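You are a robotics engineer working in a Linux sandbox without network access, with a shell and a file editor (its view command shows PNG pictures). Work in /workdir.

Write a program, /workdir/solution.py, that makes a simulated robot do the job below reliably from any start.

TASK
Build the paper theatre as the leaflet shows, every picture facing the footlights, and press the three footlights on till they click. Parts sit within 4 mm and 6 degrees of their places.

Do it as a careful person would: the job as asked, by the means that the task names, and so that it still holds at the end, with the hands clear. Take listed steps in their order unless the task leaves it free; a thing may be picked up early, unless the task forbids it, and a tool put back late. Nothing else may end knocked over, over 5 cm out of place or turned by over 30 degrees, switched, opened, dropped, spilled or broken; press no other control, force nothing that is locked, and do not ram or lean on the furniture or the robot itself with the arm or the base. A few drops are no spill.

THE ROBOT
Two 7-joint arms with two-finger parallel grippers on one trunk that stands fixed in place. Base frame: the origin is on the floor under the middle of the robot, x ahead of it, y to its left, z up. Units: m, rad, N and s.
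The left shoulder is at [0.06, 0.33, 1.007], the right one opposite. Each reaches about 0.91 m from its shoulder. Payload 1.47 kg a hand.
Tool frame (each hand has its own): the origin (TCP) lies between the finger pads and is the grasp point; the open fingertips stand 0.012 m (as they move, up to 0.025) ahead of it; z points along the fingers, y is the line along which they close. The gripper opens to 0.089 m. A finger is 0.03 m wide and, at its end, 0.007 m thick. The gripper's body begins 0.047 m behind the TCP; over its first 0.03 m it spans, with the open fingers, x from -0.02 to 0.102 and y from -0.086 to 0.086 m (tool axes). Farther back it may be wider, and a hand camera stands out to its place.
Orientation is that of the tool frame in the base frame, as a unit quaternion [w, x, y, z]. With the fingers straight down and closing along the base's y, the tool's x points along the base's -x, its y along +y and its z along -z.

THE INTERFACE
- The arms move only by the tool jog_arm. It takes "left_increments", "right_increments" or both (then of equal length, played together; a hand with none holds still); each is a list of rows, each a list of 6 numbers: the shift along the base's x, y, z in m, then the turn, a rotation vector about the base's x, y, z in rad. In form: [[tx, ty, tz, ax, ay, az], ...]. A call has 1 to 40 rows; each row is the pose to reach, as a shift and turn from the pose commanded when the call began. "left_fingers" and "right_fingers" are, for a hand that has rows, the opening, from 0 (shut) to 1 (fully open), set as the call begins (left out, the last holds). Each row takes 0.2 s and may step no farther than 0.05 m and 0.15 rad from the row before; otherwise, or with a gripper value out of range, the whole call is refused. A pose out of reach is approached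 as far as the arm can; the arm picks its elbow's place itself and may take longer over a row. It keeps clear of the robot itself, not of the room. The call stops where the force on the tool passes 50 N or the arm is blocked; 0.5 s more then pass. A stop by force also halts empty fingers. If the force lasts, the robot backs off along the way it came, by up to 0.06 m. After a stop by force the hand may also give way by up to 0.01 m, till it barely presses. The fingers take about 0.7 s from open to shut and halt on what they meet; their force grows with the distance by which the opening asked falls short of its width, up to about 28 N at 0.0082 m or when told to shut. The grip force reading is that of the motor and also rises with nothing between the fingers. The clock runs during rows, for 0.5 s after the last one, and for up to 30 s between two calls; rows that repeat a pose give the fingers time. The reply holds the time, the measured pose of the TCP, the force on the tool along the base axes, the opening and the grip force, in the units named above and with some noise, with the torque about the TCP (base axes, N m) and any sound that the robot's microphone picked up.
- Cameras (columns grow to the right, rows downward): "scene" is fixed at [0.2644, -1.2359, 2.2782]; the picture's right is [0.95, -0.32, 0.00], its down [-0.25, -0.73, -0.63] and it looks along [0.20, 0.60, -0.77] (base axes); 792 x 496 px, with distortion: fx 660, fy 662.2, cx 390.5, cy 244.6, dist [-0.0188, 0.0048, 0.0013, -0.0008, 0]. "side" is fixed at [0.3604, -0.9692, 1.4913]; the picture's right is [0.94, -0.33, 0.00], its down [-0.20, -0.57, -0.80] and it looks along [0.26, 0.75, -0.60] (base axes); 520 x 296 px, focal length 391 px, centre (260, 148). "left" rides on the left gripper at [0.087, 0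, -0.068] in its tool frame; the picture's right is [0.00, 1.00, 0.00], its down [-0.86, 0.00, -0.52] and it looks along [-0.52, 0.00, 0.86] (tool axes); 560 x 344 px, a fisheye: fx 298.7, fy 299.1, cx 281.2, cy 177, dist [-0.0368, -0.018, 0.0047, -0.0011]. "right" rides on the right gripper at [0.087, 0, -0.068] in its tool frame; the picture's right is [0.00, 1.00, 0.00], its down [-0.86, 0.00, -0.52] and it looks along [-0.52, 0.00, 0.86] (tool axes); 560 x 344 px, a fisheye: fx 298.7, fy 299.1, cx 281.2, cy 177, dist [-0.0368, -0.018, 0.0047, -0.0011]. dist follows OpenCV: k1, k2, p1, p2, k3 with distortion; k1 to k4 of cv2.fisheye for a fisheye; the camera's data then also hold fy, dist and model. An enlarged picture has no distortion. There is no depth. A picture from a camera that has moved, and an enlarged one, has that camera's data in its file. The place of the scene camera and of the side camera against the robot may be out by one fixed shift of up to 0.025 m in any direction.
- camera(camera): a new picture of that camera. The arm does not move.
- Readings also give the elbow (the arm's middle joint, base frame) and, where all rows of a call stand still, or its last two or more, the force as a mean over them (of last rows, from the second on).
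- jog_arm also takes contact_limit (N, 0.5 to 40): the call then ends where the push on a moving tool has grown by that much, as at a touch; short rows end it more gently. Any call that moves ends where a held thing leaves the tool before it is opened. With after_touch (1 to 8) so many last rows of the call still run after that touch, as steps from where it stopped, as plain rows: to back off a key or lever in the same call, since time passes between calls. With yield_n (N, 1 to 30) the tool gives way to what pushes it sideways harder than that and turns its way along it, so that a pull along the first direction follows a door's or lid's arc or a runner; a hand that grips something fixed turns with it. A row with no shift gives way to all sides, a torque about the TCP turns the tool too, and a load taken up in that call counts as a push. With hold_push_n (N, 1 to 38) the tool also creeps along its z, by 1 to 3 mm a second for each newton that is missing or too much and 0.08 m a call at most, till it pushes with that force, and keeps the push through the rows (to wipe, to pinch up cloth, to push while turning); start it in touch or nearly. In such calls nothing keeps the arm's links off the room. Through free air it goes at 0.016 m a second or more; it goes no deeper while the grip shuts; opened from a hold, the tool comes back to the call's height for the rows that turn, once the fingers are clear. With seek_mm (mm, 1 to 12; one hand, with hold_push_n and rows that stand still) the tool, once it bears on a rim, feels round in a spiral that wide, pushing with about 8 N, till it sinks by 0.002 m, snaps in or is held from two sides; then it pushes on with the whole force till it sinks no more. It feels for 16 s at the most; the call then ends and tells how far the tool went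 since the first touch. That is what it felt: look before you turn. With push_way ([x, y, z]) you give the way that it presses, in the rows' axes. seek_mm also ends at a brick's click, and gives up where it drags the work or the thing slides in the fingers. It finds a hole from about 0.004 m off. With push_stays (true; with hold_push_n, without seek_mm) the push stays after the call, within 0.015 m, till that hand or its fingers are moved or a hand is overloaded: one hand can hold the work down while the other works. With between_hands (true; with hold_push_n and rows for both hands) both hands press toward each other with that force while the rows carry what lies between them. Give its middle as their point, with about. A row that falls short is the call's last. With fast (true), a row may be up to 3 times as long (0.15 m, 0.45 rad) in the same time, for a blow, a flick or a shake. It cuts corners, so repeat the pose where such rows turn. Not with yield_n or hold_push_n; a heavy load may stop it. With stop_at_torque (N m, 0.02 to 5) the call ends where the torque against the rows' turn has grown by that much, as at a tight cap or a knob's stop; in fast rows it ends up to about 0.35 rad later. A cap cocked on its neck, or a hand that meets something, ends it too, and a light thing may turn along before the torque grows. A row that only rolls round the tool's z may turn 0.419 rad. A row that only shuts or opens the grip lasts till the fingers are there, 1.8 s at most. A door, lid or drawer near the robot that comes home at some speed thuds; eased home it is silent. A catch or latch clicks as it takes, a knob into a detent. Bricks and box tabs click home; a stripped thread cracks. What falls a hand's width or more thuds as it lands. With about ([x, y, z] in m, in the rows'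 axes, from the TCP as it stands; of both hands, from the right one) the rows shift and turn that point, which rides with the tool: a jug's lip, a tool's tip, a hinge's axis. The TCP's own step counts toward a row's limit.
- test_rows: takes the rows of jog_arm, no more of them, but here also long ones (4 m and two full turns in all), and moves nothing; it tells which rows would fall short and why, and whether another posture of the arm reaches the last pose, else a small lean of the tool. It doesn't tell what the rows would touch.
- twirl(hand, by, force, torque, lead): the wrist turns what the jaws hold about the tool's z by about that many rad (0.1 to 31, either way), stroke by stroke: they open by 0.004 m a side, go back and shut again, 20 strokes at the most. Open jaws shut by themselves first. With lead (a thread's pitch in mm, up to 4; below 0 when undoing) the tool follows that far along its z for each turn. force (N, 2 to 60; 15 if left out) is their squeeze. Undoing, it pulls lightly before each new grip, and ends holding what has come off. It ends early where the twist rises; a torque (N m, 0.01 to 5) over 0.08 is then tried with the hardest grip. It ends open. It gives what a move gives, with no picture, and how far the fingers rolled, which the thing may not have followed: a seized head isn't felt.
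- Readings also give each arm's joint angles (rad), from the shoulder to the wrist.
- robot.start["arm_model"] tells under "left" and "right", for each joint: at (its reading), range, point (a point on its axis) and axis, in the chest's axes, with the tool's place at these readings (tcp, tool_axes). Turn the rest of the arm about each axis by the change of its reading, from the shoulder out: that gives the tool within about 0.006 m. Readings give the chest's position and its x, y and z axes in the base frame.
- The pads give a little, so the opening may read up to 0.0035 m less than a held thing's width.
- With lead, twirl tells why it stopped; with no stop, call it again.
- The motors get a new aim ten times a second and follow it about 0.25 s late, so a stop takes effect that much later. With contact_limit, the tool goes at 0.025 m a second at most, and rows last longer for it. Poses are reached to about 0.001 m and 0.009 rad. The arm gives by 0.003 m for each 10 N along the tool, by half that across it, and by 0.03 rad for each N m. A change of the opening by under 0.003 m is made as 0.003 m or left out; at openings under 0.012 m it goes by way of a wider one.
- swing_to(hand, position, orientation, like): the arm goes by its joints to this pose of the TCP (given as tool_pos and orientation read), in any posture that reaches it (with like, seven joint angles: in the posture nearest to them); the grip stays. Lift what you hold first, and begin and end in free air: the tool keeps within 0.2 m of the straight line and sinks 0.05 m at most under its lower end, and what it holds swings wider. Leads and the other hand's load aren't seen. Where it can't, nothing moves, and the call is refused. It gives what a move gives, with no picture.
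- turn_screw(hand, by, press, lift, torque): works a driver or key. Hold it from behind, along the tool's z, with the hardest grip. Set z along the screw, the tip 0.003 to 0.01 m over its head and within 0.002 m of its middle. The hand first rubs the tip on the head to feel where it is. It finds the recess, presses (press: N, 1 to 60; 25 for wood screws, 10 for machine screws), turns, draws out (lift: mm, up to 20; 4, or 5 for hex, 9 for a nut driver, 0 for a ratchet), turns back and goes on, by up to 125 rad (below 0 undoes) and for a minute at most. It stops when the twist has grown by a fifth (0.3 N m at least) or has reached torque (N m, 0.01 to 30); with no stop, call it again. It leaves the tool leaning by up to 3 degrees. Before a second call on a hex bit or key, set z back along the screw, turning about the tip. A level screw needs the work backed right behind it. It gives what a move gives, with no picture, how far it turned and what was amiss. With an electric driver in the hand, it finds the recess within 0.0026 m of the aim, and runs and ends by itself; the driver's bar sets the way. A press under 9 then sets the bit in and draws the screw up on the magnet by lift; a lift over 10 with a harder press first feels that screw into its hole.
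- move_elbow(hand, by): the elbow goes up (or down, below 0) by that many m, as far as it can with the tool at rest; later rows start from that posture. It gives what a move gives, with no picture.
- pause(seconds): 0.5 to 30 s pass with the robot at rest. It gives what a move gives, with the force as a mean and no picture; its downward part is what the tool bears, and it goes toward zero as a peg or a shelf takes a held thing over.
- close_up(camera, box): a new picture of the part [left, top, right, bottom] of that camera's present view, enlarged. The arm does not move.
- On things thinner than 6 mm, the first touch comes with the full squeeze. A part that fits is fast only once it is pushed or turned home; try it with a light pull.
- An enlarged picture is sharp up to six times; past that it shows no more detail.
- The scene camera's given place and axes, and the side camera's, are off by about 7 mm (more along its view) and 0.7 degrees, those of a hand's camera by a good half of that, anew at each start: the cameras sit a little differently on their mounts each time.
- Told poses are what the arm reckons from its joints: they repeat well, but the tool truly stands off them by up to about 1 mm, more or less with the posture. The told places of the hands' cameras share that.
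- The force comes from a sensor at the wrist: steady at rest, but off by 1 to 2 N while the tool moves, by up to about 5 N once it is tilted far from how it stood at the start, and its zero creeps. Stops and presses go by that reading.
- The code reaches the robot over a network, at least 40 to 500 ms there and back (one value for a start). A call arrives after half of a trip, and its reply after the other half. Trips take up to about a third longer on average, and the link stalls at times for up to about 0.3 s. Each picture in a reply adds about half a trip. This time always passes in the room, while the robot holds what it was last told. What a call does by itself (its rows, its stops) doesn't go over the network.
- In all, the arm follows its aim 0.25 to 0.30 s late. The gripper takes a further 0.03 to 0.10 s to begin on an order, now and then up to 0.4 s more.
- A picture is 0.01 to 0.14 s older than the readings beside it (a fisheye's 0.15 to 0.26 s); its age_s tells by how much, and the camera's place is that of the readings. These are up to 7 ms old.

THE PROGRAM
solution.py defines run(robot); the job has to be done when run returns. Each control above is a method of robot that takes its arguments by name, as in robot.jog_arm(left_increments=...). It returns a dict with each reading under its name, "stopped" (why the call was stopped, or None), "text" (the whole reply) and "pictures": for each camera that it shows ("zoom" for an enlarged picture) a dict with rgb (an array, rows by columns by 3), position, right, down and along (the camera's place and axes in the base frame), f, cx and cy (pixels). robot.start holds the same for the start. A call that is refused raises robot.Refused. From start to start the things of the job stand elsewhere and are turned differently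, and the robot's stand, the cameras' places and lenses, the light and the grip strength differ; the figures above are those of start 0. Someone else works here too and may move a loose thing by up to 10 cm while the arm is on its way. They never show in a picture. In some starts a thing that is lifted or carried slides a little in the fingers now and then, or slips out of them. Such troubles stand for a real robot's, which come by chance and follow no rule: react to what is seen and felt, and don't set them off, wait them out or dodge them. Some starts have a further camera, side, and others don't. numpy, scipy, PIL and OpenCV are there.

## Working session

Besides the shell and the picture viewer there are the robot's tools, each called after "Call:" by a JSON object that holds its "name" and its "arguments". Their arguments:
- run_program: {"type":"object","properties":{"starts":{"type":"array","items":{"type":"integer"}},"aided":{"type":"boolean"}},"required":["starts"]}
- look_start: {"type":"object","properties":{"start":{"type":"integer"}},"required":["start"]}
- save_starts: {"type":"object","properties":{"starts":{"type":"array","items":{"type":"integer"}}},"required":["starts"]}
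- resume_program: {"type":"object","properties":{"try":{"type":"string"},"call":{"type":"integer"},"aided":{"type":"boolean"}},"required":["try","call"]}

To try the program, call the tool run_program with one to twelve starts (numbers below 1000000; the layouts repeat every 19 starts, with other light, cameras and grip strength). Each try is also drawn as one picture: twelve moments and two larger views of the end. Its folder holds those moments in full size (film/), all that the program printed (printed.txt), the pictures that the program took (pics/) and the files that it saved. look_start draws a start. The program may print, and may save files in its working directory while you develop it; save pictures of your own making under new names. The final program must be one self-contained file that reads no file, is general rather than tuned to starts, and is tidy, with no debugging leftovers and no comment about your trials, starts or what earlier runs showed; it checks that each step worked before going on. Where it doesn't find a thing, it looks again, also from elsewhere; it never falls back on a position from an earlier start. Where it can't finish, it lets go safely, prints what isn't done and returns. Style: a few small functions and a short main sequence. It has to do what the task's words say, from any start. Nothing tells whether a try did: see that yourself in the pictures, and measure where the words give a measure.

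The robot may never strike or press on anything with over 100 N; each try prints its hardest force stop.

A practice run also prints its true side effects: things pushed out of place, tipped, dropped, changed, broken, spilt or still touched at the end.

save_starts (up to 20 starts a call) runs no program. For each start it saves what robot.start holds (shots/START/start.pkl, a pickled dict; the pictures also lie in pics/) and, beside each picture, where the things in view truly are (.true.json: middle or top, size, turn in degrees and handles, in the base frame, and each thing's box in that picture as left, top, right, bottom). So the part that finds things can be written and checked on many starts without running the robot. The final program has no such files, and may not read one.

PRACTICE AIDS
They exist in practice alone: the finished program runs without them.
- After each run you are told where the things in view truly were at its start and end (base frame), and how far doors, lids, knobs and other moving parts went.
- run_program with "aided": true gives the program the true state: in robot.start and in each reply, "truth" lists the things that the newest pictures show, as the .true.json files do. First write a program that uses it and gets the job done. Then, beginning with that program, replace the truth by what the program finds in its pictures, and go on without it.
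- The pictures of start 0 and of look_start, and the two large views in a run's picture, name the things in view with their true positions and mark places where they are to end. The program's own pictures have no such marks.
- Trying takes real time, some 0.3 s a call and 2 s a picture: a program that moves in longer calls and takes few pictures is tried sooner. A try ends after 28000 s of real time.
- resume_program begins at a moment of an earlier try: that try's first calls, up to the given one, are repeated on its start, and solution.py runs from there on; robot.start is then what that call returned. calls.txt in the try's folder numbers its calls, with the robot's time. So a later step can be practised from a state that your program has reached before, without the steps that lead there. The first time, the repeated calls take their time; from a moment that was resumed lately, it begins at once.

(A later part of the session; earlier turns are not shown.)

```bash
cd /workdir && cat src/30_see.py src/40_hand.py
```

```text
# ------------------------------------------------------------------------------------------ seeing

CAMERA = pose(87, 0, -68, ry=-31.15) @ pose(rz=90)  # a hand's camera in its tool frame, as told
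FINGER_SIDE = pose(x=15, ry=90)  # the plane of the fingers' sides that face the camera
FINGER_EDGES = np.array(  # their outer edges and ends in that plane, when they are wide open
    [row for s in (-1, 1) for k in np.linspace(0, 1, 6)
     for row in ((-8 * k, 51.9 * s, 0, 0, -s, 0), (-9.9, (47.5 + 2.5 * k) * s, 0, 1, 0, 0))])


class View:
    """A picture and the pose of the camera that took it."""

    def __init__(self, picture, camera):
        self.picture, self.camera = picture, camera
        self.rgb = cv2.GaussianBlur(picture["rgb"].astype(np.float32), (0, 0), 0.7)

    def pixels(self, points):
        lens = self.picture
        local = apply(inv(self.camera), points)
        across, depth = local[..., :2], local[..., 2:]
        scale = 1 / np.maximum(depth, 1)
        if lens.get("model") == "fisheye":
            radius = norm(across, axis=-1, keepdims=True) + 1e-9
            angle = np.arctan2(radius, depth)
            scale = angle * np.polyval([*lens["dist"][::-1], 1], angle ** 2) / radius
        focal = lens["f"], lens.get("fy", lens["f"])
        return across * scale * focal + (lens["cx"] - 0.5, lens["cy"] - 0.5)

    def colours(self, points):
        """The colours seen at a grid of points; NaN where they lie outside the picture."""
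        pixels = self.pixels(points).astype(np.float32)
        return cv2.remap(self.rgb, pixels, None, cv2.INTER_LINEAR, borderValue=(np.nan,) * 3)


def features(rgb):
    """What pictures are compared by: red against the table's green, yellow against blue, light."""
    red, green, blue = np.log(np.moveaxis(rgb, -1, 0) + 20)
    return np.dstack([0.5 * np.tanh((red - green + 0.05) / 0.15), green - blue, (red + green) / 2])


def match(view, sprite, places, span, mask=True):
    """The best score and place of a sprite, shifted in its plane by up to span from the places."""
    margin = int(span / sprite.cell)
    grid, mask = sprite.grid(margin), (sprite.mask & mask).astype(np.uint8)
    sought, best = features(sprite.rgb), (-1.0, places[0])
    for place in places:
        seen = view.colours(apply(place, grid))
        seen[np.isnan(seen).any(2)] = COLOURS["grey"]
        scores = cv2.matchTemplate(features(seen), sought, cv2.TM_CCOEFF_NORMED, mask=mask)
        _, score, _, at = cv2.minMaxLoc(np.where(np.abs(scores) < 1, scores, 0))
        if score > best[0]:
            shift = sprite.plane[:3, :2] @ (np.subtract(at, margin) * sprite.cell)
            best = score, place @ pose(*shift)
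    return best


def edge_hits(view, edges, tint, place, reach):
    """The edge points that show within reach of this place: the points, their pixels, and the
    factors that turn a miss in pixels into mm across the edge."""
    points, inward = edges[:, :3], edges[:, 3:]
    along = np.cross(inward, (0, 0, 1))
    offsets = np.arange(-reach - 0.6, reach + 0.61, 0.15)
    lines = points[:, None] + offsets[:, None] * inward[:, None]
    seen = np.mean([view.colours(apply(place, lines + k * along[:, None])) for k in (-1, 0, 1)], 0)
    shade = seen @ tint
    rise = np.nan_to_num(shade[:, 8:] - shade[:, :-8])
    peak, rows = rise[:, 1:-1].argmax(1) + 1, np.arange(len(edges))
    before, top, after = (rise[rows, peak + k] for k in (-1, 0, 1))
    sharp = (top > before) & (top > after) & (top > 1.5 + 0.1 * np.abs(shade[rows, peak + 8]))
    offset = offsets[peak + 4] + 0.075 * (before - after) / np.minimum(before - 2 * top + after, -1e-6)
    found = (points + offset[:, None] * inward)[sharp]
    pixels = view.pixels(apply(place, found))
    normal = (view.pixels(apply(place, found + along[sharp])) - pixels)[:, ::-1] * (1, -1)
    per_mm = ((view.pixels(apply(place, found + inward[sharp])) - pixels) * normal).sum(1)
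    return edges[sharp], pixels, normal / per_mm[:, None]


def misses(view, place, hits):
    edges, pixels, factors = hits
    return ((view.pixels(apply(place, edges[:, :3])) - pixels) * factors).sum(1)


def fit(view, board, place, free=(0, 1, 5)):
    """The board's place refined on its edges, or None if they are not near there. free names those
    of the six numbers of a pose that may change."""
    basis = np.eye(6)[list(free)]
    for reach in (12, 5, 2, 1):
        hits = edge_hits(view, board.edges(), board.tint, place, reach)
        if len(hits[0]) < 25:
            return None
        step = least_squares(lambda x: misses(view, place @ pose(*x @ basis), hits),
                             np.zeros(len(free)), loss="cauchy", f_scale=reach / 6)
        place = place @ pose(*step.x @ basis)
    edges = hits[0][np.abs(step.fun) < 0.5]
    outline = edges[edges[:, 2] == 0]
    enough = np.abs(outline[:, 3:5]).sum(0) >= board.size[::-1] / 20
    return place if enough.all() else None


def solve_mount(sightings, stage):
    """A camera's pose on its mount and the stage's place, from pairs of a view and the place that
    the stage seemed to have in it. The open fingers, seen in each view, steady the result."""
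    guess = pose(*sightings[0][1][:3, 3], rz=yaw(sightings[0][1]))
    marks = [(view, edge_hits(view, stage.edges(), stage.tint, place, 1), None)
             for view, place in sightings]

    def all_misses(x):
        back, place = inv(pose(*x[:6])), guess @ pose(*x[6:9], rz=x[9])
        return np.concatenate([
            misses(view, view.camera @ back @ inv(view.camera) @ place, hits) if fixed is None
            else 2 * misses(view, view.camera @ back @ fixed, hits) for view, hits, fixed in marks])

    x = least_squares(all_misses, np.zeros(10)).x
    fixed = inv(CAMERA) @ FINGER_SIDE
    for view, _ in sightings:
        place = view.camera @ inv(pose(*x[:6])) @ fixed
        marks.append((view, edge_hits(view, FINGER_EDGES, (-1, -1, -1), place, 2), fixed))
    x = least_squares(all_misses, x, loss="soft_l1", f_scale=0.4).x
    return pose(*x[:6]), guess @ pose(*x[6:9], rz=x[9])


# ------------------------------------------------------------------------------------------ moving

REACH = 640  # the most that an arm is stretched, from shoulder to wrist


class Trouble(Exception):
    """A step that did not work."""


class Hand:
    def __init__(self, robot, name):
        self.robot, self.name, self.side = robot, name, 1 if name == "left" else -1
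        self.shoulder = 1000 * np.add(robot.start["arm_model"][name]["point"][0],
                                      robot.start["chest position"])
        self.mount = pose()  # the camera's true pose against its told one
        self.read(robot.start)

    def read(self, reply):
        w, *xyz = reply[f"{self.name}_orientation"]
        turn = Rotation.from_quat([*xyz, w]).as_rotvec(degrees=True)
        self.tool = pose(*np.multiply(reply[f"{self.name}_tool_pos"], 1000), *turn)
        self.gap = 1000 * reply[f"{self.name}_grip_width"]
        self.reply = reply

    def excess(self, tool):
        """By how much a pose of the tool lies out of reach."""
        x, y, z = apply(inv(tool), self.shoulder)
        return np.hypot(np.hypot(x, y) - 76, z + 247) - REACH

    def within_reach(self, place, grip):
        """The tool's pose for a held thing's place, leaning to the shoulder as far as it has to."""
        tool, pivot = place @ grip, place[:3, 3]
        axis = unit(np.cross(apply(tool, (0, 0, -247)) - pivot, self.shoulder - pivot))
        for _ in range(12):
            if self.excess(tool) > 0.1:
                tool = turned(tool, pivot, axis * min(self.excess(tool) / 7, 6))
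        return tool

    def steps(self, a, b, grip, step):
        start, end = self.within_reach(a, grip), self.within_reach(b, grip)
        distance, angle = apart(start, end)
        if distance <= step and angle <= min(step / 2, 7):
            return [end]
        middle = blend(a, b, 0.5)
        return self.steps(a, middle, grip, step) + self.steps(middle, b, grip, step)

    def play(self, tools, gap=None, **options):
        """Run through poses of the tool, one a row; False if the arm was stopped on the way."""
        if gap is not None:
            options[f"{self.name}_fingers"] = gap / 89
        for first in range(0, len(tools), 40):
            rows = [[*(tool - self.tool)[:3, 3] / 1000, *np.radians(six(tool @ inv(self.tool))[3:])]
                    for tool in tools[first:first + 40]]
            options[f"{self.name}_increments"] = np.round(rows, 6).tolist()
            self.read(self.robot.jog_arm(**options))
            if self.reply["stopped"]:
                return False
        return True

    def move(self, places, grip, step=42, **options):
        """Take a frame through the places in straight lines; grip is the tool's pose in it."""
        tools = []
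        for a, b in zip([self.tool @ inv(grip), *places], places):
            tools += self.steps(a, b, grip, step)
            tools.append(tools[-1])
        return self.play(tools, **options)

    def rest(self):
        self.read(self.robot.pause(seconds=0.5))

    def fingers(self, gap):
        self.play([self.tool] * 2, gap)

    def park(self):
        """Swing to a place before the shoulder, the elbow up and the wrist free to turn outward."""
        tool = pose(380, self.shoulder[1], 1070, rz=50 * self.side) @ pose(ry=180)
        x, y, z, w = Rotation.from_matrix(tool[:3, :3]).as_quat()
        self.read(self.robot.swing_to(hand=self.name, position=(tool[:3, 3] / 1000).tolist(),
                                      orientation=[w, x, y, z], like=[0, -0.6, 0, 2.3, 0, 1.4, -2.3]))

    def aim(self, point, distance, heading, slant, **options):
        """Point the camera at a point. It looks toward heading, counted outward from straight
        ahead, and by slant off straight down."""
        place = pose(*point, rz=self.side * heading) @ pose(ry=180 - slant) @ pose(rz=90)
        self.move([place], pose(z=-distance) @ inv(CAMERA), **options)

    def look(self, points=None):
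        """A new view from this hand's camera, enlarged on the points if any are given."""
        if points is None:
            picture = self.robot.camera(camera=self.name)["pictures"][self.name]
        else:
            wide = self.robot.start["pictures"][self.name]
            pixels = View(wide, self.tool @ CAMERA @ self.mount).pixels(points)
            size = np.array(wide["rgb"].shape[1::-1])
            low = np.clip(pixels.min(0) - 12, 0, size - 40)
            high = np.clip(pixels.max(0) + 12, low + 40, size)
            part = [int(value) for value in (*low, *high)]
            picture = self.robot.close_up(camera=self.name, box=part)["pictures"]["zoom"]
        told = self.tool @ CAMERA
        axes = np.c_[picture["right"], picture["down"], picture["along"]]
        told[:3, :3] = Rotation.from_matrix(axes).as_matrix()
        return View(picture, told @ self.mount)
```

```bash
cd /workdir && cat src/50_job.py src/90_debug.py
```

```text
# ----------------------------------------------------------------------------------------- the job

TABLE_MIDDLE = np.array([650.0, -100.0, 770.0])  # where the search for the stage begins
LOOKOUTS = [(25, 30), (90, 10), (50, 45), (140, 20)]  # heading and slant of the views of a search
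CLEAR = 160  # height over the stage at which things pass over all that stands


class Job:
    def __init__(self, robot):
        self.hands = {name: Hand(robot, name) for name in ("right", "left")}
        self.stage, self.racks, self.cards = unpack()

    def other(self, hand):
        return self.hands["left" if hand.name == "right" else "right"]

    def high(self, place, extra=0):
        return at_height(place, self.stage.place[2, 3] + CLEAR + extra)

    # finding things

    def guesses(self, hand, board, near, turns):
        """Rough places of a board, each seen from elsewhere."""
        for heading, slant in LOOKOUTS:
            hand.aim(near, 420, heading, slant, gap=89)
            yield match(hand.look(), board.sprite, [pose(*near, rz=turn) for turn in turns], 220)[1]

    def calibrate(self, hand):
        """Find the stage, and by it the true pose of the hand's camera."""
        stage = self.stage
        near = TABLE_MIDDLE if stage.place is None else stage.place[:3, 3]
        for guess in self.guesses(hand, stage, near, range(0, 360, 6)):
            sightings = []
            for heading, slant in ((15, 35), (90, 25), (160, 10), (90, -15)):
                hand.aim(guess[:3, 3], 330, heading, slant)
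                hand.rest()
                view = hand.look(apply(guess, stage.corners * 1.1))
                places = [guess @ pose(z=z, rz=turn) for z in range(-24, 25, 8) for turn in (-3, 0, 3)]
                score, place = match(view, stage.sprite, places, 60)
                place = fit(view, stage, place, range(6)) if score > 0.6 else None
                if place is None or sightings and apart(place, sightings[0][1])[0] > 25:
                    break
                sightings.append((view, place))
            else:
                hand.mount, stage.place = solve_mount(sightings, stage)
                return
        raise Trouble("the stage was not found")

    def find(self, hand, board, near):
        turns = range(0, 360, 6) if board is self.stage else range(-132, -47, 6)
        for guess in self.guesses(hand, board, near, turns):
            hand.aim(guess[:3, 3], 350, 90, 0)
            view = hand.look(apply(guess, board.corners * 1.2))
            _, place = match(view, board.sprite, [guess @ pose(rz=turn) for turn in range(-8, 9, 2)], 50)
            place = fit(view, board, place)
            if place is not None:
                board.place = place
                return
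        raise Trouble(f"the {board.name} was not found")

    def still_there(self, hand, board):
        """Refine a board's place from where the hand is. If it has been moved, seek it anew."""
        place = fit(hand.look(apply(board.place, board.edges()[:, :3])), board, board.place)
        if place is None:
            self.find(hand, board, board.place[:3, 3])
            return False
        board.place = place
        return True

    def sort_cards(self, hand):
        """See which card stands in which slot of the hand's rack."""
        rack = self.racks[hand.name]
        cards = [card for card in self.cards if card.hand == hand.name]
        hand.aim(apply(rack.place, (0, 0, 30)), 350, 35, 48, gap=89)
        view = hand.look(apply(rack.place, box((-110, 110), (-95, 95), (0, 130))))
        scores = [[match(view, card.sprite, [rack.place @ pose(*slot)], 4, card.sprite.grid()[..., 2] > 4)[0]
                   for slot in rack.slots] for card in cards]
        for i, j in zip(*linear_sum_assignment(scores, maximize=True)):
            cards[i].source = rack.slots[j]
            log(cards[i].name, rack.slots[j], round(scores[i][j], 2), np.round(sorted(scores[i])[-2:], 2))

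    # making room

    def drag(self, hand, spot, shift):
        """Press the shut fingers on a spot of a board and draw it along."""
        grip = from_above(hand.name)
        hand.move([self.high(spot), spot @ pose(z=8)], grip, gap=0)
        hand.move([spot @ pose(z=-6)], grip, contact_limit=4)
        touch = hand.tool @ inv(grip)
        hand.move([touch] * 5 + [pose(*shift) @ touch], grip, step=8, hold_push_n=26)
        hand.move([self.high(hand.tool @ inv(grip))], grip)

    def lane(self):
        """The y of the two racks' inner edges, left and right."""
        return [apply(self.racks[name].place, (125 * side, -50, 0))[1]
                for name, side in (("left", 1), ("right", -1))]

    def draw_racks(self):
        """Draw each rack near enough for its hand, and aside if the stage has no room to turn."""
        left, right = self.lane()
        aside = max(0, norm(self.stage.size) + 10 - (left - right)) / 2
        if abs(yaw(self.stage.place) + 90) < 25:
            aside = 0
        for name, hand in self.hands.items():
            rack = self.racks[name]
            tools = [rack.place @ pose(*card.source, TAB + 2, rx=1) @ card.grip
                     for card in self.cards if card.hand == name]
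            nearer = np.clip(1.2 * max(map(hand.excess, tools)) + 3, 0, 42)
            if nearer > 3 or aside > 1:
                self.drag(hand, rack.place @ pose(27, -58), (-nearer, aside * hand.side, 0))
                self.find(hand, rack, rack.place[:3, 3])
                hand.park()

    def swivel(self, hand, goal):
        """Take the stage by two of its pins and slide it toward the goal, by 75 degrees at most."""
        start = self.stage.place
        turn = np.clip(yaw(inv(start) @ goal), -75, 75)
        end = pose(*goal[:3, 3], rz=yaw(start) + turn)
        grips = [pose(-27.5, -68, -2.6, rz=roll) @ from_above(hand.name) for roll in (90, -90)]
        grip = max(grips, key=lambda grip: (blend(start, end, 0.5) @ grip)[:2, 0].sum())
        hand.move([self.high(start), start @ pose(z=10)], grip, gap=70)
        hand.rest()
        hand.move([start], grip, step=4)
        hand.fingers(0)
        if abs(hand.gap - 58) < 4:
            hand.move([end], grip, step=8)
        hand.fingers(70)
        hand.move([self.high(hand.tool @ inv(grip))], grip)
        hand.aim(end[:3, 3], 330, 90, 0, gap=89)
        self.stage.place = end
        self.still_there(hand, self.stage)

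    def face_stage(self):
        """Bring the stage between the racks' front halves, its footlight side to the robot."""
        hand, stage = self.hands["right"], self.stage
        goal = pose(self.front, np.mean(self.lane()), stage.place[2, 3], rz=-90)
        for _ in range(7):
            distance, angle = apart(stage.place, goal)
            if distance < 12 and angle < 3:
                return
            if hand.excess(stage.place @ pose(-27.5, -68) @ from_above(hand.name)) > -40:
                spot = pose(*stage.place[:3, 3] - (45, 0, 0), rz=-90)
                self.drag(hand, spot, (goal - stage.place)[:3, 3])
                self.find(hand, stage, goal[:3, 3])
            else:
                self.swivel(hand, goal)
        raise Trouble("the stage could not be turned to face the robot")

    def set_up(self):
        for hand in self.hands.values():
            hand.park()
        for name, hand in self.hands.items():
            self.calibrate(hand)
            self.find(hand, self.racks[name], self.stage.place[:3, 3] + (0, 280 * hand.side, -10))
            self.sort_cards(hand)
            hand.park()
        self.front = min(rack.place[0, 3] for rack in self.racks.values()) - 80
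        self.draw_racks()
        self.face_stage()
        self.hands["right"].park()

    # cards

    def watch(self, hand):
        """Put the hand's camera before the stage, out of the other arm's way."""
        x, y, z = self.stage.place[:3, 3]
        hand.aim((x + 70, y + 0.35 * (hand.shoulder[1] - y), z), 412, 5, 58, gap=0)

    def seen_from_front(self, watcher, sprite, place, span, turn, mask):
        """The score and place of a card near this place, measured against the stage."""
        corners = np.vstack([apply(self.stage.place, self.stage.corners),
                             apply(place, sprite.grid()[mask & sprite.mask][::50])])
        view = watcher.look(corners)
        seen = fit(view, self.stage, self.stage.place)
        if seen is not None:
            view.camera = self.stage.place @ inv(seen) @ view.camera
        for step, span in ((turn / 4, span), (turn / 20, 2)):
            score, place = match(view, sprite, [place @ pose(ry=step * k) for k in range(-4, 5)], span, mask)
        return score, place

    def pick(self, card):
        hand, rack = self.hands[card.hand], self.racks[card.hand]
        tip = apply(card.grip, (0, 0, FINGERTIP))[2]
        for _ in range(3):
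            hand.move([self.high(rack.place @ pose(*card.source), -tip)], card.grip, gap=60)
            if self.still_there(hand, rack):
                break
        source = rack.place @ pose(*card.source, -7, rx=0.8) @ pose(z=7)
        hand.fingers(20 if card.height > 100 else 14)
        hand.move([source @ pose(z=card.height - tip + 16)], card.grip)
        hand.move([source], card.grip, contact_limit=6)
        hand.fingers(0)
        grip = inv(source) @ hand.tool
        hand.move([source @ pose(z=TAB + 4)], grip, step=6)
        hand.move([self.high(source, TAB)], card.grip)

    def put(self, card):
        hand = self.hands[card.hand]
        watcher = self.other(hand)
        seat = pose(*card.slot, -2, rx=card.pitch) @ pose(z=2)
        stop = 11 if card.pitch > 5 else 0
        hover = pose(0, -6, TAB + 14)
        grip = card.grip
        hand.move([self.high(self.stage.place @ seat @ hover, TAB)], grip)
        self.watch(watcher)
        for _ in range(3):
            hand.move([self.stage.place @ seat @ hover], grip)
            hand.rest()
            self.still_there(hand, self.stage)
            local = apply(inv(grip), card.sprite.grid())
            mask = (np.abs(local[..., 0]) > 24) | (local[..., 2] > FINGERTIP + 8)
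            mask &= card.sprite.grid()[..., 2] < 75
            score, seen = self.seen_from_front(watcher, card.sprite, hand.tool @ inv(grip), 12, 12, mask)
            log('HELD', card.name, round(score, 2), r6(grip @ inv(hand.tool) @ seen))
            slot = self.stage.place @ seat
            hand.move([slot @ pose(z=TAB + 3), slot @ pose(z=stop - (0 if stop else 1.5))], grip, step=4, contact_limit=7)
            log('IN', card.name, r6(inv(slot) @ hand.tool @ inv(grip)))
            if (inv(slot) @ hand.tool @ inv(grip))[2, 3] < stop + 2:
                break
        hand.fingers(9)
        place = hand.tool @ inv(grip)
        if stop:
            tip = self.stage.place @ pose(*card.slot) @ pose(8, 3, 61, rx=15)
            hand.move([tip], from_above(hand.name), step=3)
            hand.move([tip @ pose(z=30)], from_above(hand.name))
            place = hand.tool @ inv(grip)
        tip = apply(grip, (0, 0, FINGERTIP))[2]
        hand.move([place @ pose(z=card.height - tip + 14)], grip, step=12)
        hand.move([self.high(place @ pose(y=-6), -tip)], grip)
        upright = self.stage.place @ pose(*card.slot)
        score, seen = self.seen_from_front(watcher, card.sprite, upright, 16, 8, card.sprite.grid()[..., 2] > 2)
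        log('SEATED', card.name, round(score, 2), r6(inv(upright) @ seen))
        del self.stage.holes[card.slot]


def run(robot):
    job = Job(robot)
    job.set_up()
    for card in job.cards[:-1]:
        log('=====', card.name)
        job.pick(card)
        job.put(card)
    for hand in job.hands.values():
        hand.park()


# ---- development hooks
import pickle as _pk, builtins as _b, time as _t, inspect as _in, traceback as _tb
_f = open('log.txt', 'w'); _n = [0]; _calls = [0]; _truth = [None]
def log(*a): _b.print(*a, file=_f, flush=True)
def print(*a): log('PRINT', *a); _b.print(*a)
def r6(m): return None if m is None else np.round(six(m), 2).tolist()
def _who(): return '/'.join(f.function for f in _in.stack(0)[2:8] if f.function not in ('move', 'play', '_play', 'run', '_run', '<listcomp>', '<lambda>', '<module>', 'main', '_run_code', '_run_module_as_main', 'build', 'attempt'))
_play0 = Hand.play
def _play(s, tools, gap=None, **o):
    ok = _play0(s, tools, gap, **o); r = s.reply; h = s.name
    e = np.r_[(s.tool - tools[-1])[:3, 3], six(s.tool @ inv(tools[-1]))[3:]]
    extra = {k: v for k, v in r.items() if not k.startswith(('left', 'right', 'chest')) and k not in ('text', 'clock', 'stopped', 'pictures', 'truth')}
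    log(f"  #{_calls[0]} t{r['clock']} {h[0]} {_who()} n{len(tools)} at", np.round(s.tool[:3, 3], 1).tolist(), 'e', np.round(e, 1).tolist(), 'F', r[h + '_wrist_force'], 'gap', round(s.gap, 1), r[h + '_gripper_force'], 'q', np.round(r[h + '_joint angles'], 1).tolist(), (r['stopped'] or '')[:16], extra or '')
    if r['stopped'] and 'as was asked' not in r['stopped'] or not r['stopped'] and norm(e[:3]) > 3 or 'sound' in r['text'].lower() or 'click' in r['text'].lower():
        log('     TEXT', ' | '.join(l for l in r['text'].split('\n') if l and not l.startswith(('left_', 'right_', 'left joints', 'right joints', 'chest', 'clock', 'truth')))[:500])
    return ok
Hand.play = _play
_look0 = Hand.look
def _look(s, points=None):
    v = _look0(s, points); _n[0] += 1; v.id = _n[0]
    p = dict(v.picture); p['rgb'] = cv2.imencode('.png', p['rgb'])[1]
    _pk.dump(dict(picture=p, camera=v.camera, hand=s.name, tool=s.tool, mount=s.mount, who=_who(), truth=_truth[0]), open(f'v{v.id}.pkl', 'wb'))
    log(f'  #{_calls[0]} view {v.id} {s.name[0]} {_who()}', v.rgb.shape[:2])
    return v
Hand.look = _look
_fit0 = fit
def fit(view, board, place, *a, **k):
    out = _fit0(view, board, place, *a, **k)
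    log(f'   fit v{getattr(view, "id", 0)} {board.name}', 'from', r6(place), 'moved', None if out is None else r6(inv(place) @ out))
    return out
_match0 = match
def match(view, sprite, places, span, *a, **k):
    out = _match0(view, sprite, places, span, *a, **k)
    if 'sort' not in _who(): log(f'   match v{getattr(view, "id", 0)} {_who()} {out[0]:.2f}', r6(out[1]), 'off', r6(inv(places[len(places) // 2]) @ out[1]))
    return out
class _Spy:
    def __init__(s, r): s._r = r; s.start = r.start; s.Refused = r.Refused
    def __getattr__(s, n):
        def call(**k):
            _calls[0] += 1; r = getattr(s._r, n)(**k); _truth[0] = r.get('truth') or _truth[0]; return r
        return call
_run = run
def run(robot):
    t = _t.time()
    try: _run(_Spy(robot))
    except Exception: print(_tb.format_exc())
    log('real', round(_t.time() - t), 'cpu', round(_t.process_time()))
```

View /workdir/start0/pics/000_scene.png

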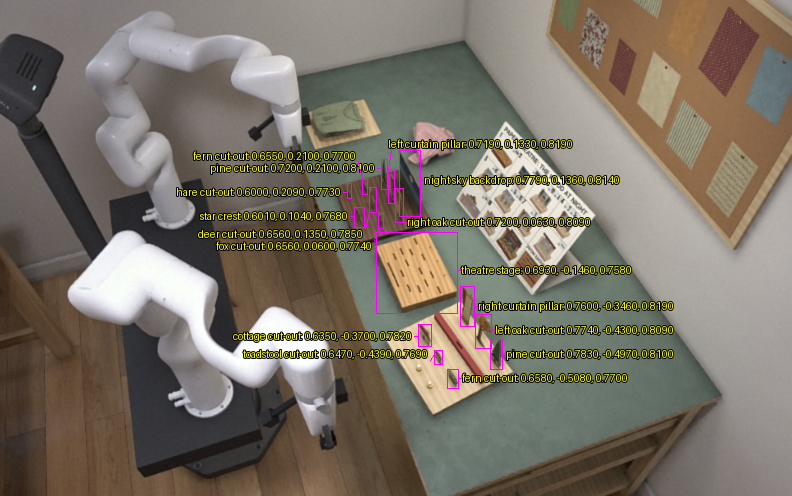

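View /workdir/v/leaf1.png

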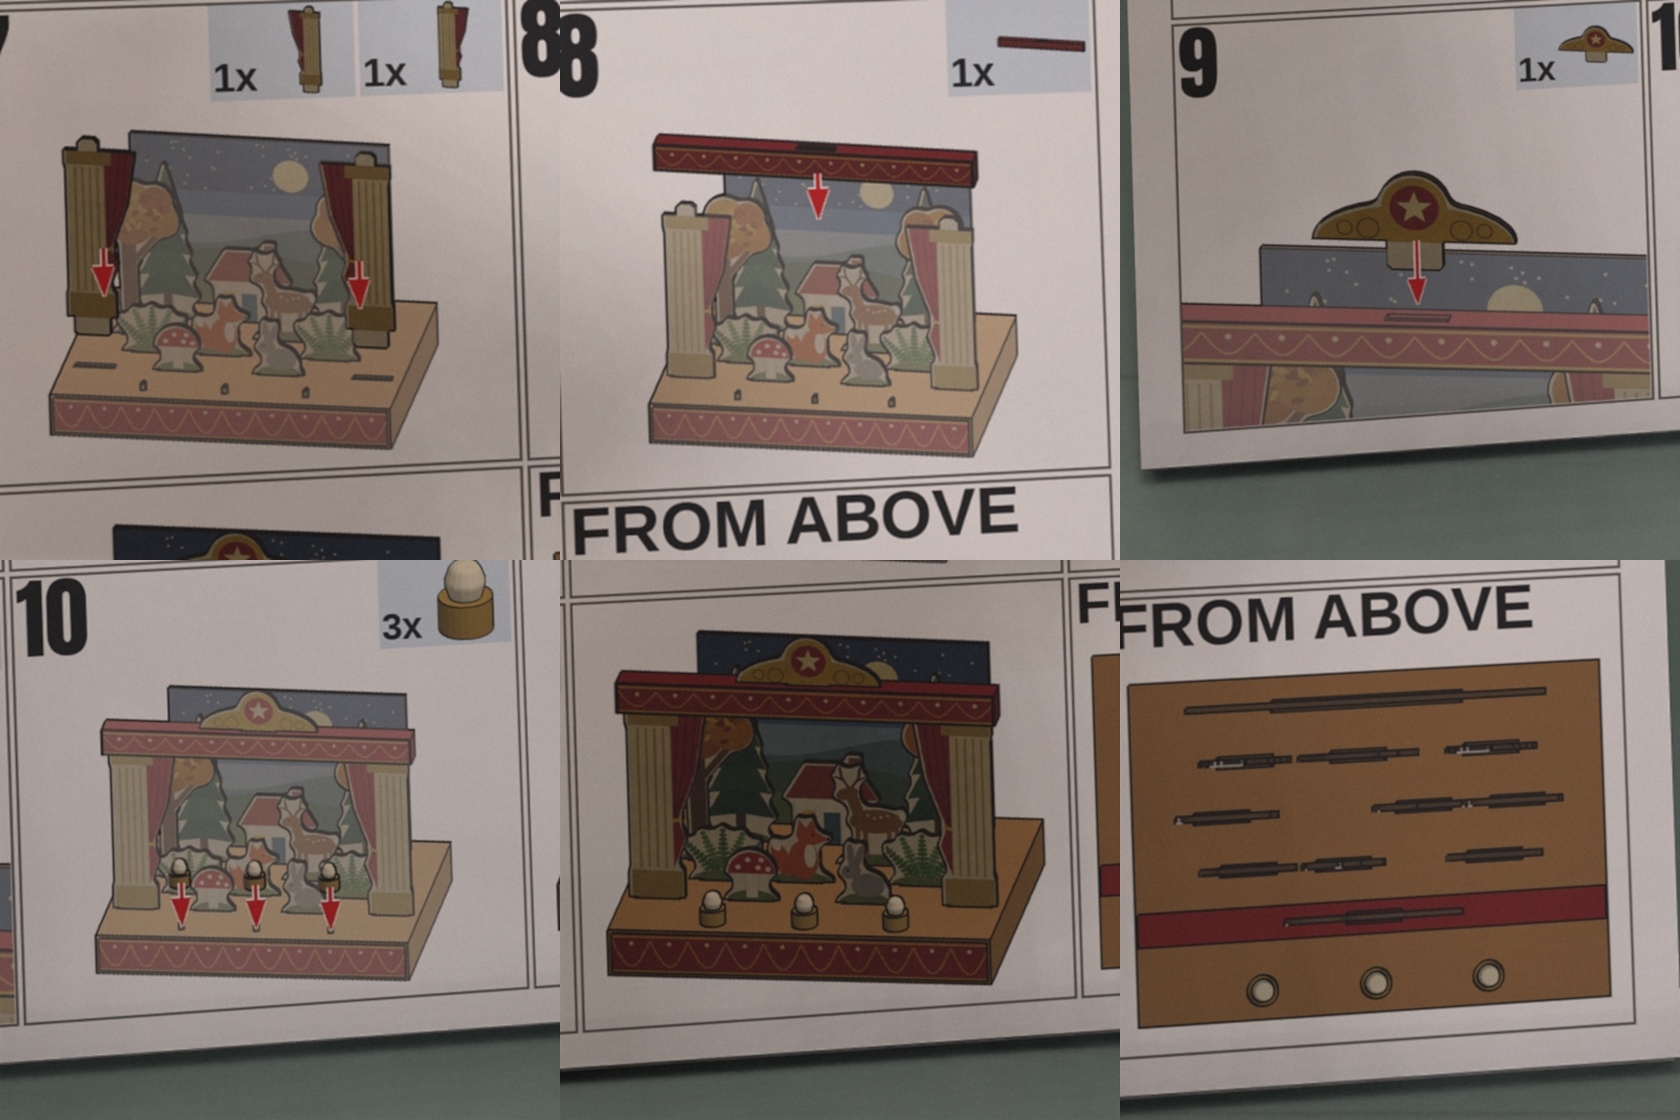

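```bash
cd /workdir && ls runs runs/012_start11 | head -120; cat design.py | head -120
```

```text
runs:
002_start3
003_start3
004_start11
005_start11
006_start11
007_start5
008_start11
009_start0
009_start4
009_start7
010_start0
010_start11
010_start7
011_start8
012_start0
012_start11

runs/012_start11:
calls.txt
film
film.png
log.txt
pics
printed.txt
solution.py
v1.pkl
v10.pkl
v11.pkl
v12.pkl
v13.pkl
v14.pkl
v15.pkl
v16.pkl
v17.pkl
v18.pkl
v19.pkl
v2.pkl
v20.pkl
v21.pkl
v22.pkl
v23.pkl
v24.pkl
v25.pkl
v26.pkl
v27.pkl
v28.pkl
v29.pkl
v3.pkl
v30.pkl
v31.pkl
v32.pkl
v33.pkl
v34.pkl
v35.pkl
v36.pkl
v37.pkl
v38.pkl
v39.pkl
v4.pkl
v40.pkl
v41.pkl
v42.pkl
v43.pkl
v44.pkl
v45.pkl
v46.pkl
v5.pkl
v6.pkl
v7.pkl
v8.pkl
v9.pkl
import sys; sys.path+=['/workdir/src']
from shapes import *; from vis0 import pose,apply,inv
import json
CL={n:cloud(n) for n in OUT}
def half(x,s,w):
    a=abs(x); h=np.full(x.shape,-99.)
    def put(m,v): h[m]=np.maximum(h,v)[m]
    o=(w-3)/2
    put((a<16)&(s>-1)&(s<41),8.5+o)
    hull=np.interp(s,[0,9.5,57,70],[8.5,15.5,33,35])
    put((a<16)&(s>0)&(s<70),8.5+o+(hull-8.5)*np.clip((16-a)/8,0,1))
    put((a<14.5)&(s>40)&(s<72),23+o)
    put((a<7.5)&(s>56)&(s<110),np.interp(s,[56,60.5,63,110],[33,52,54,42])+o*0.7)
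    put((s>70)&(a<np.interp(s,[70,80,170],[21,24,39])),np.interp(s,[70,80,150,185],[45,51,49,40]))
    put((x>-63)&(x<0)&(s>104)&(s<147),17)
    put(np.hypot(x-87,s-100)<19,13)
    return h
def grip(gx,gz,lean,side):
    # tip frame in card frame: lean>0 = hand toward +u ; side=+1 camera toward +u
    m=np.eye(4); m[:3,:3]=[[side,0,0],[0,-side,0],[0,0,-1]]
    return pose(gx,0,gz,0,lean,0)@m
def pen(T,pts,w):
    if not len(pts): return -99
    p=apply(inv(T),pts); return (half(p[:,0],-p[:,2],w)+1.5-abs(p[:,1])).max()
def wrist(T,h):
    S=np.array([60,330 if h=='L' else -330,1007]); z=T[:3,2]; d=S-(T[:3,3]-271.5*z); al=d@z
    return np.hypot(al,np.sqrt(d@d-al*al)-76)
LAY=[]
for s in range(19):
    th=json.load(open(f'shots/{s}/pics/000_scene.true.json'))['things']
    g=lambda n:[t for t in th if t['name'].startswith(n)][0]
    L=pose(*np.array(g('deer')['centre'][:2])*1000,760,0,0,g('deer')['yaw'])@pose(1,30); Rr=pose(*np.array(g('toad')['centre'][:2])*1000,760,0,0,g('toad')['yaw'])@pose(0,32.5)
    edge=500 if L[0,3]>660 else 450
    LAY.append(dict(L=L,R=Rr,S=pose(edge+95,(L[1,3]+Rr[1,3])/2,770,0,0,-90)))
def study(i,gx,gz,lean,side,pitch=0,up=0,ppitch=0):
    n,h,r,st=PARTS[i]; G=grip(gx,gz,lean,side); z=143 if n=='crest' else 0
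    on=np.vstack([np.zeros((0,3))]+[apply(pose(*p[3],-7,-1.7)@pose(0,0,7),CL[p[0]]) for p in PARTS[:i]])
    rk=np.vstack([np.zeros((0,3))]+[apply(pose(*p[2],-7,2 if p[0] in('backdrop','lpillar','roak') else 0)@pose(0,0,7),CL[p[0]]) for p in PARTS[i+1:] if p[1]==h])
    A=pose(*r,-7,ppitch)@pose(0,0,7)@G; B=pose(*st,z,pitch)@pose(0,0,up)@G
    p=apply(inv(G),CL[n]); area=4*((abs(p[:,0])<15)&(p[:,2]<-1.5)&(p[:,2]>-39)).sum()
    print(f'{n:9s}{h} g({gx},{gz}) lean {lean:3d} side {side:2d} area {area:4d} | pen rack {pen(A,rk,12):5.1f} stage {pen(B,on,3):5.1f} open {pen(B,on,8):5.1f} | reach pick {max(wrist(pose(z=16)@l[h]@A,h) for l in LAY):.0f} place {max(wrist(pose(z=18-up)@l["S"]@B,h) for l in LAY):.0f}')
if __name__=='__main__':
    for l in LAY: print(np.round([l['L'][0,3],l['L'][1,3],l['R'][0,3],l['R'][1,3],l['L'][1,3]-l['R'][1,3]-250]),end=' ')
    print()
    for a in (-30,-40,-50): study(0,0,108,a,1,ppitch=2)
    for a in (0,10): study(1,8,47,a,-1,11,11)
    for a in (0,-20,-35): study(2,0,90,a,1)
    for a in (0,-15,-30,-40): study(3,0,90,a,-1,ppitch=2)
    for a in (-20,-35,-50): study(4,-10,50,a,1,1.5,0,2)
    for a in (-35,-45,-50): study(5,0,98,a,1,1,0,2)
    for a in (-10,0,15,30): study(6,0,96,a,-1,1,0,2)
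    for a in (-10,-20,-30): study(7,4,29,a,1,1,0,2)
    for a in (-35,-45,-55): study(8,-8,22,a,1,1,0,2)
    for a in (35,45,55): study(9,8,22,a,-1,1,0,2)
    for a in (0,15,25): study(10,0,20,a,-1,1,0,2)
    for a in (-20,-30,-40): study(11,-1,26,a,1,1,0,2)
    for a in (0,-20,-30): study(12,3,108,a,1,0,0,2)
    for a in (-10,0,15,30): study(13,-3,108,a,-1,0,0,2)
    for a in (-20,-30,-45): study(14,0,17,a,1,0,0,2)
```

```bash
cd /workdir && grep -v "view \|fit \|match " runs/012_start0/log.txt | sed -e "s/ q \[[^]]*\]//" -e "s/{.*}//" | grep -A200 "face_stage" | cut -c1-230 | head -50
```

```text
  #63 t167.3 r drag/face_stage/set_up n22 at [647.5, -147.0, 801.0] e [-0.2, -0.3, -1.0, 0.2, 0.0, -0.0] F [-0.2, 0.1, 0.3] gap 0.0 22.5  
  #64 t168.9 r drag/face_stage/set_up n2 at [648.0, -146.6, 794.7] e [0.3, 0.1, 6.7, 0.1, 0.1, -0.0] F [-0.4, -0.2, 0.5] gap 0.0 22.7 stopped in row 2 
  #65 t175.4 r drag/face_stage/set_up n27 at [566.6, -153.4, 794.4] e [14.8, 2.8, -0.3, 0.4, -2.7, 0.1] F [11.2, 1.2, 25.5] gap 0.0 22.3  
     TEXT 
  #66 t177.4 r drag/face_stage/set_up n5 at [552.1, -156.3, 932.5] e [-14.5, -2.9, -21.5, -0.3, 2.6, -0.2] F [-0.2, -0.1, 0.0] gap 0.0 22.1  
     TEXT 
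  #67 t181.8 r aim/guesses/find/face_stage/set_up n17 at [483.6, -103.7, 1063.6] e [-0.1, -0.0, 0.2, -0.0, -0.1, -0.1] F [-0.2, -0.3, 0.2] gap 88.7 0.1  
  #69 t188.8 r aim/find/face_stage/set_up n17 at [602.2, -195.2, 1016.3] e [-0.3, 0.3, 0.1, 0.3, -0.2, -0.1] F [0.1, 0.0, 0.3] gap 88.7 0.1  
  #71 t195.0 r swivel/face_stage/set_up n22 at [670.3, -186.4, 800.8] e [-0.7, -0.2, -0.6, 0.1, 0.3, 0.2] F [0.2, -0.2, 0.4] gap 70.0 0.0  
  #73 t198.5 r swivel/face_stage/set_up n5 at [671.2, -185.7, 791.9] e [0.2, 0.5, 0.5, -0.0, -0.3, -0.4] F [0.0, -0.3, 0.4] gap 70.0 0.0  
  #74 t200.3 r fingers/swivel/face_stage/set_up n2 at [671.0, -185.2, 791.9] e [-0.2, 0.5, 0.0, 0.0, 0.2, -0.0] F [0.0, 0.1, 0.2] gap 58.7 27.8  
  #75 t206.0 r swivel/face_stage/set_up n33 at [619.2, -225.9, 795.5] e [33.4, 2.9, 4.1, -0.0, -0.4, 23.5] F [1.1, 0.7, 0.9] gap 4.0 26.4 stopped in row 2 
     TEXT stopped in row 23 (right hand): the held thing left the tool; the commanded pose is now the measured one
  #76 t208.0 r fingers/swivel/face_stage/set_up n2 at [618.8, -226.3, 795.3] e [-0.4, -0.4, -0.2, 0.0, 0.0, -0.1] F [-0.1, -0.3, 0.2] gap 69.5 0.0  
  #77 t209.9 r swivel/face_stage/set_up n5 at [619.4, -226.8, 951.3] e [0.6, -0.5, -0.1, 0.0, -0.0, -0.0] F [0.1, -0.4, 0.2] gap 69.5 0.1  
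  #78 t217.6 r aim/swivel/face_stage/set_up n33 at [596.0, -194.1, 996.1] e [-0.5, 1.4, -0.1, 0.0, -0.2, 0.1] F [-0.2, 0.0, 0.4] gap 88.7 0.0  
  #80 t222.8 r aim/guesses/find/still_there/swivel n17 at [484.0, -104.5, 1063.5] e [0.3, -0.8, 0.1, -0.1, 0.2, -0.1] F [0.2, -0.3, 0.3] gap 88.7 0.1  
  #82 t229.9 r aim/find/still_there/swivel/face_stage n17 at [555.7, -231.1, 1015.7] e [0.3, -0.4, -0.5, -0.1, 0.2, -0.0] F [-0.1, 0.1, 0.4] gap 88.7 0.1  
  #84 t236.2 r swivel/face_stage/set_up n22 at [601.7, -246.2, 801.7] e [-1.0, 0.5, 0.3, 0.3, 0.1, -0.1] F [0.0, -0.5, 0.0] gap 69.5 0.1  
  #86 t239.8 r swivel/face_stage/set_up n5 at [602.9, -246.5, 790.9] e [0.2, 0.2, -0.5, 0.3, 0.1, 0.4] F [-0.2, -0.1, 0.3] gap 69.5 0.0  
  #87 t241.9 r fingers/swivel/face_stage/set_up n2 at [603.6, -245.8, 791.8] e [0.7, 0.7, 0.9, -0.2, -0.1, 0.1] F [0.8, 2.5, 2.2] gap 58.7 27.4  
  #88 t249.5 r swivel/face_stage/set_up n33 at [556.1, -219.4, 795.2] e [1.8, -3.2, 3.8, -0.1, -0.4, -0.5] F [0.4, -2.3, 9.1] gap 4.0 26.2  
     TEXT 
  #89 t252.1 r fingers/swivel/face_stage/set_up n2 at [556.1, -219.1, 795.0] e [0.0, 0.3, -0.2, 0.1, 0.1, 0.0] F [0.0, -0.2, 0.0] gap 69.5 0.0  
  #90 t254.2 r swivel/face_stage/set_up n5 at [553.4, -216.8, 947.0] e [-2.7, 2.3, -4.2, 0.1, 0.5, 0.4] F [-0.1, -0.2, 0.1] gap 69.5 0.0  
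     TEXT 
  #91 t256.9 r aim/swivel/face_stage/set_up n9 at [596.8, -195.9, 995.7] e [0.3, -0.4, -0.5, -0.2, -0.2, -0.1] F [0.0, -0.4, -0.1] gap 88.7 0.0  
  #93 t262.0 r aim/guesses/find/still_there/swivel n17 at [484.0, -103.7, 1063.3] e [0.3, -0.0, -0.1, 0.1, 0.0, -0.1] F [-0.1, -0.1, 0.2] gap 88.7 0.1  
  #95 t269.3 r aim/find/still_there/swivel/face_stage n17 at [515.4, -204.2, 1016.9] e [0.1, -0.2, 0.7, 0.0, 0.1, 0.2] F [-0.2, 0.0, 0.2] gap 88.7 0.1  
  #97 t273.9 r swivel/face_stage/set_up n14 at [535.8, -234.1, 800.9] e [-0.3, -0.3, -0.5, 0.2, -0.1, 0.0] F [-0.4, -0.3, 0.1] gap 69.5 0.2  
  #99 t277.3 r swivel/face_stage/set_up n5 at [535.9, -233.3, 791.3] e [-0.2, 0.5, -0.1, -0.1, 0.0, 0.0] F [-0.1, -0.2, 0.1] gap 69.5 0.1  
  #100 t279.5 r fingers/swivel/face_stage/set_up n2 at [536.1, -233.2, 791.6] e [0.2, 0.1, 0.3, 0.1, -0.2, 0.0] F [-1.7, -0.9, 4.3] gap 58.7 27.7  
  #101 t284.1 r swivel/face_stage/set_up n33 at [532.7, -228.1, 795.3] e [-2.0, -32.4, 3.9, 0.1, 0.1, 35.9] F [0.3, -0.3, 0.1] gap 4.0 26.3 stopped in row 1 
     TEXT stopped in row 17 (right hand): the held thing left the tool; the commanded pose is now the measured one
  #102 t286.1 r fingers/swivel/face_stage/set_up n2 at [533.1, -227.9, 795.8] e [0.4, 0.2, 0.5, 0.1, -0.1, -0.0] F [-0.1, 0.0, 0.4] gap 69.5 0.0  
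  #103 t288.1 r swivel/face_stage/set_up n5 at [532.4, -227.8, 951.1] e [-0.7, 0.1, -0.1, 0.0, 0.0, -0.0] F [-0.2, -0.3, 0.0] gap 69.5 0.1  
  #104 t290.9 r aim/swivel/face_stage/set_up n9 at [596.9, -195.7, 995.7] e [0.4, -0.2, -0.5, 0.1, -0.1, -0.0] F [-0.2, -0.3, 0.3] gap 88.7 0.1  
  #106 t296.1 r aim/guesses/find/still_there/swivel n17 at [483.8, -103.7, 1063.7] e [0.1, -0.0, 0.3, -0.1, 0.2, -0.1] F [0.1, -0.2, 0.2] gap 88.7 0.1  
  #108 t303.2 r aim/find/still_there/swivel/face_stage n17 at [507.1, -202.6, 1016.3] e [-0.4, -0.3, 0.1, 0.0, 0.0, -0.0] F [-0.3, -0.2, 0.3] gap 88.7 0.1  
  #110 t307.8 r swivel/face_stage/set_up n14 at [507.3, -235.0, 801.5] e [0.5, -0.3, 0.1, -0.3, -0.2, 0.1] F [0.0, -0.1, 0.5] gap 69.5 0.1  
  #112 t311.2 r swivel/face_stage/set_up n5 at [506.9, -233.9, 791.0] e [0.1, 0.8, -0.4, 0.0, 0.3, -0.1] F [-0.2, -0.3, 0.3] gap 69.5 0.0  
  #113 t313.0 r fingers/swivel/face_stage/set_up n2 at [507.3, -233.9, 791.8] e [0.4, 0.0, 0.8, -0.1, -0.1, 0.2] F [-0.3, 0.0, 2.6] gap 58.7 27.5  
  #114 t320.3 r swivel/face_stage/set_up n33 at [524.7, -183.0, 795.7] e [-0.7, -8.5, 4.3, -0.2, -0.4, 4.2] F [0.9, -2.4, 4.2] gap 4.0 25.4 stopped in row 3 
     TEXT stopped in row 31 (right hand): the held thing left the tool; the commanded pose is now the measured one
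  #115 t322.4 r fingers/swivel/face_stage/set_up n2 at [524.5, -183.0, 795.7] e [-0.2, 0.0, 0.0, 0.0, 0.3, -0.2] F [-0.3, -0.2, 0.1] gap 69.5 0.0  
  #116 t324.4 r swivel/face_stage/set_up n5 at [523.1, -181.8, 949.4] e [-1.4, 1.2, -1.8, 0.1, 0.0, 0.5] F [-0.1, -0.2, 0.0] gap 69.5 0.0  
  #117 t328.8 r aim/swivel/face_stage/set_up n17 at [596.7, -194.4, 996.2] e [0.2, 1.1, 0.0, -0.1, 0.1, -0.1] F [-0.3, 0.1, 0.2] gap 88.7 0.1  
  #119 t333.9 r aim/guesses/find/still_there/swivel n17 at [483.2, -104.1, 1062.9] e [-0.5, -0.4, -0.5, 0.3, -0.2, 0.0] F [-0.2, -0.1, 0.3] gap 88.7 0.0  
  #121 t340.7 r aim/find/still_there/swivel/face_stage n17 at [562.2, -167.3, 1016.6] e [0.4, -0.7, 0.4, 0.0, 0.3, 0.0] F [-0.3, 0.1, 0.2] gap 88.7 0.1  
  #123 t345.2 r swivel/face_stage/set_up n14 at [501.3, -168.0, 801.4] e [0.3, 0.3, 0.0, 0.1, 0.2, -0.1] F [0.1, 0.1, 0.1] gap 69.5 0.0  
```

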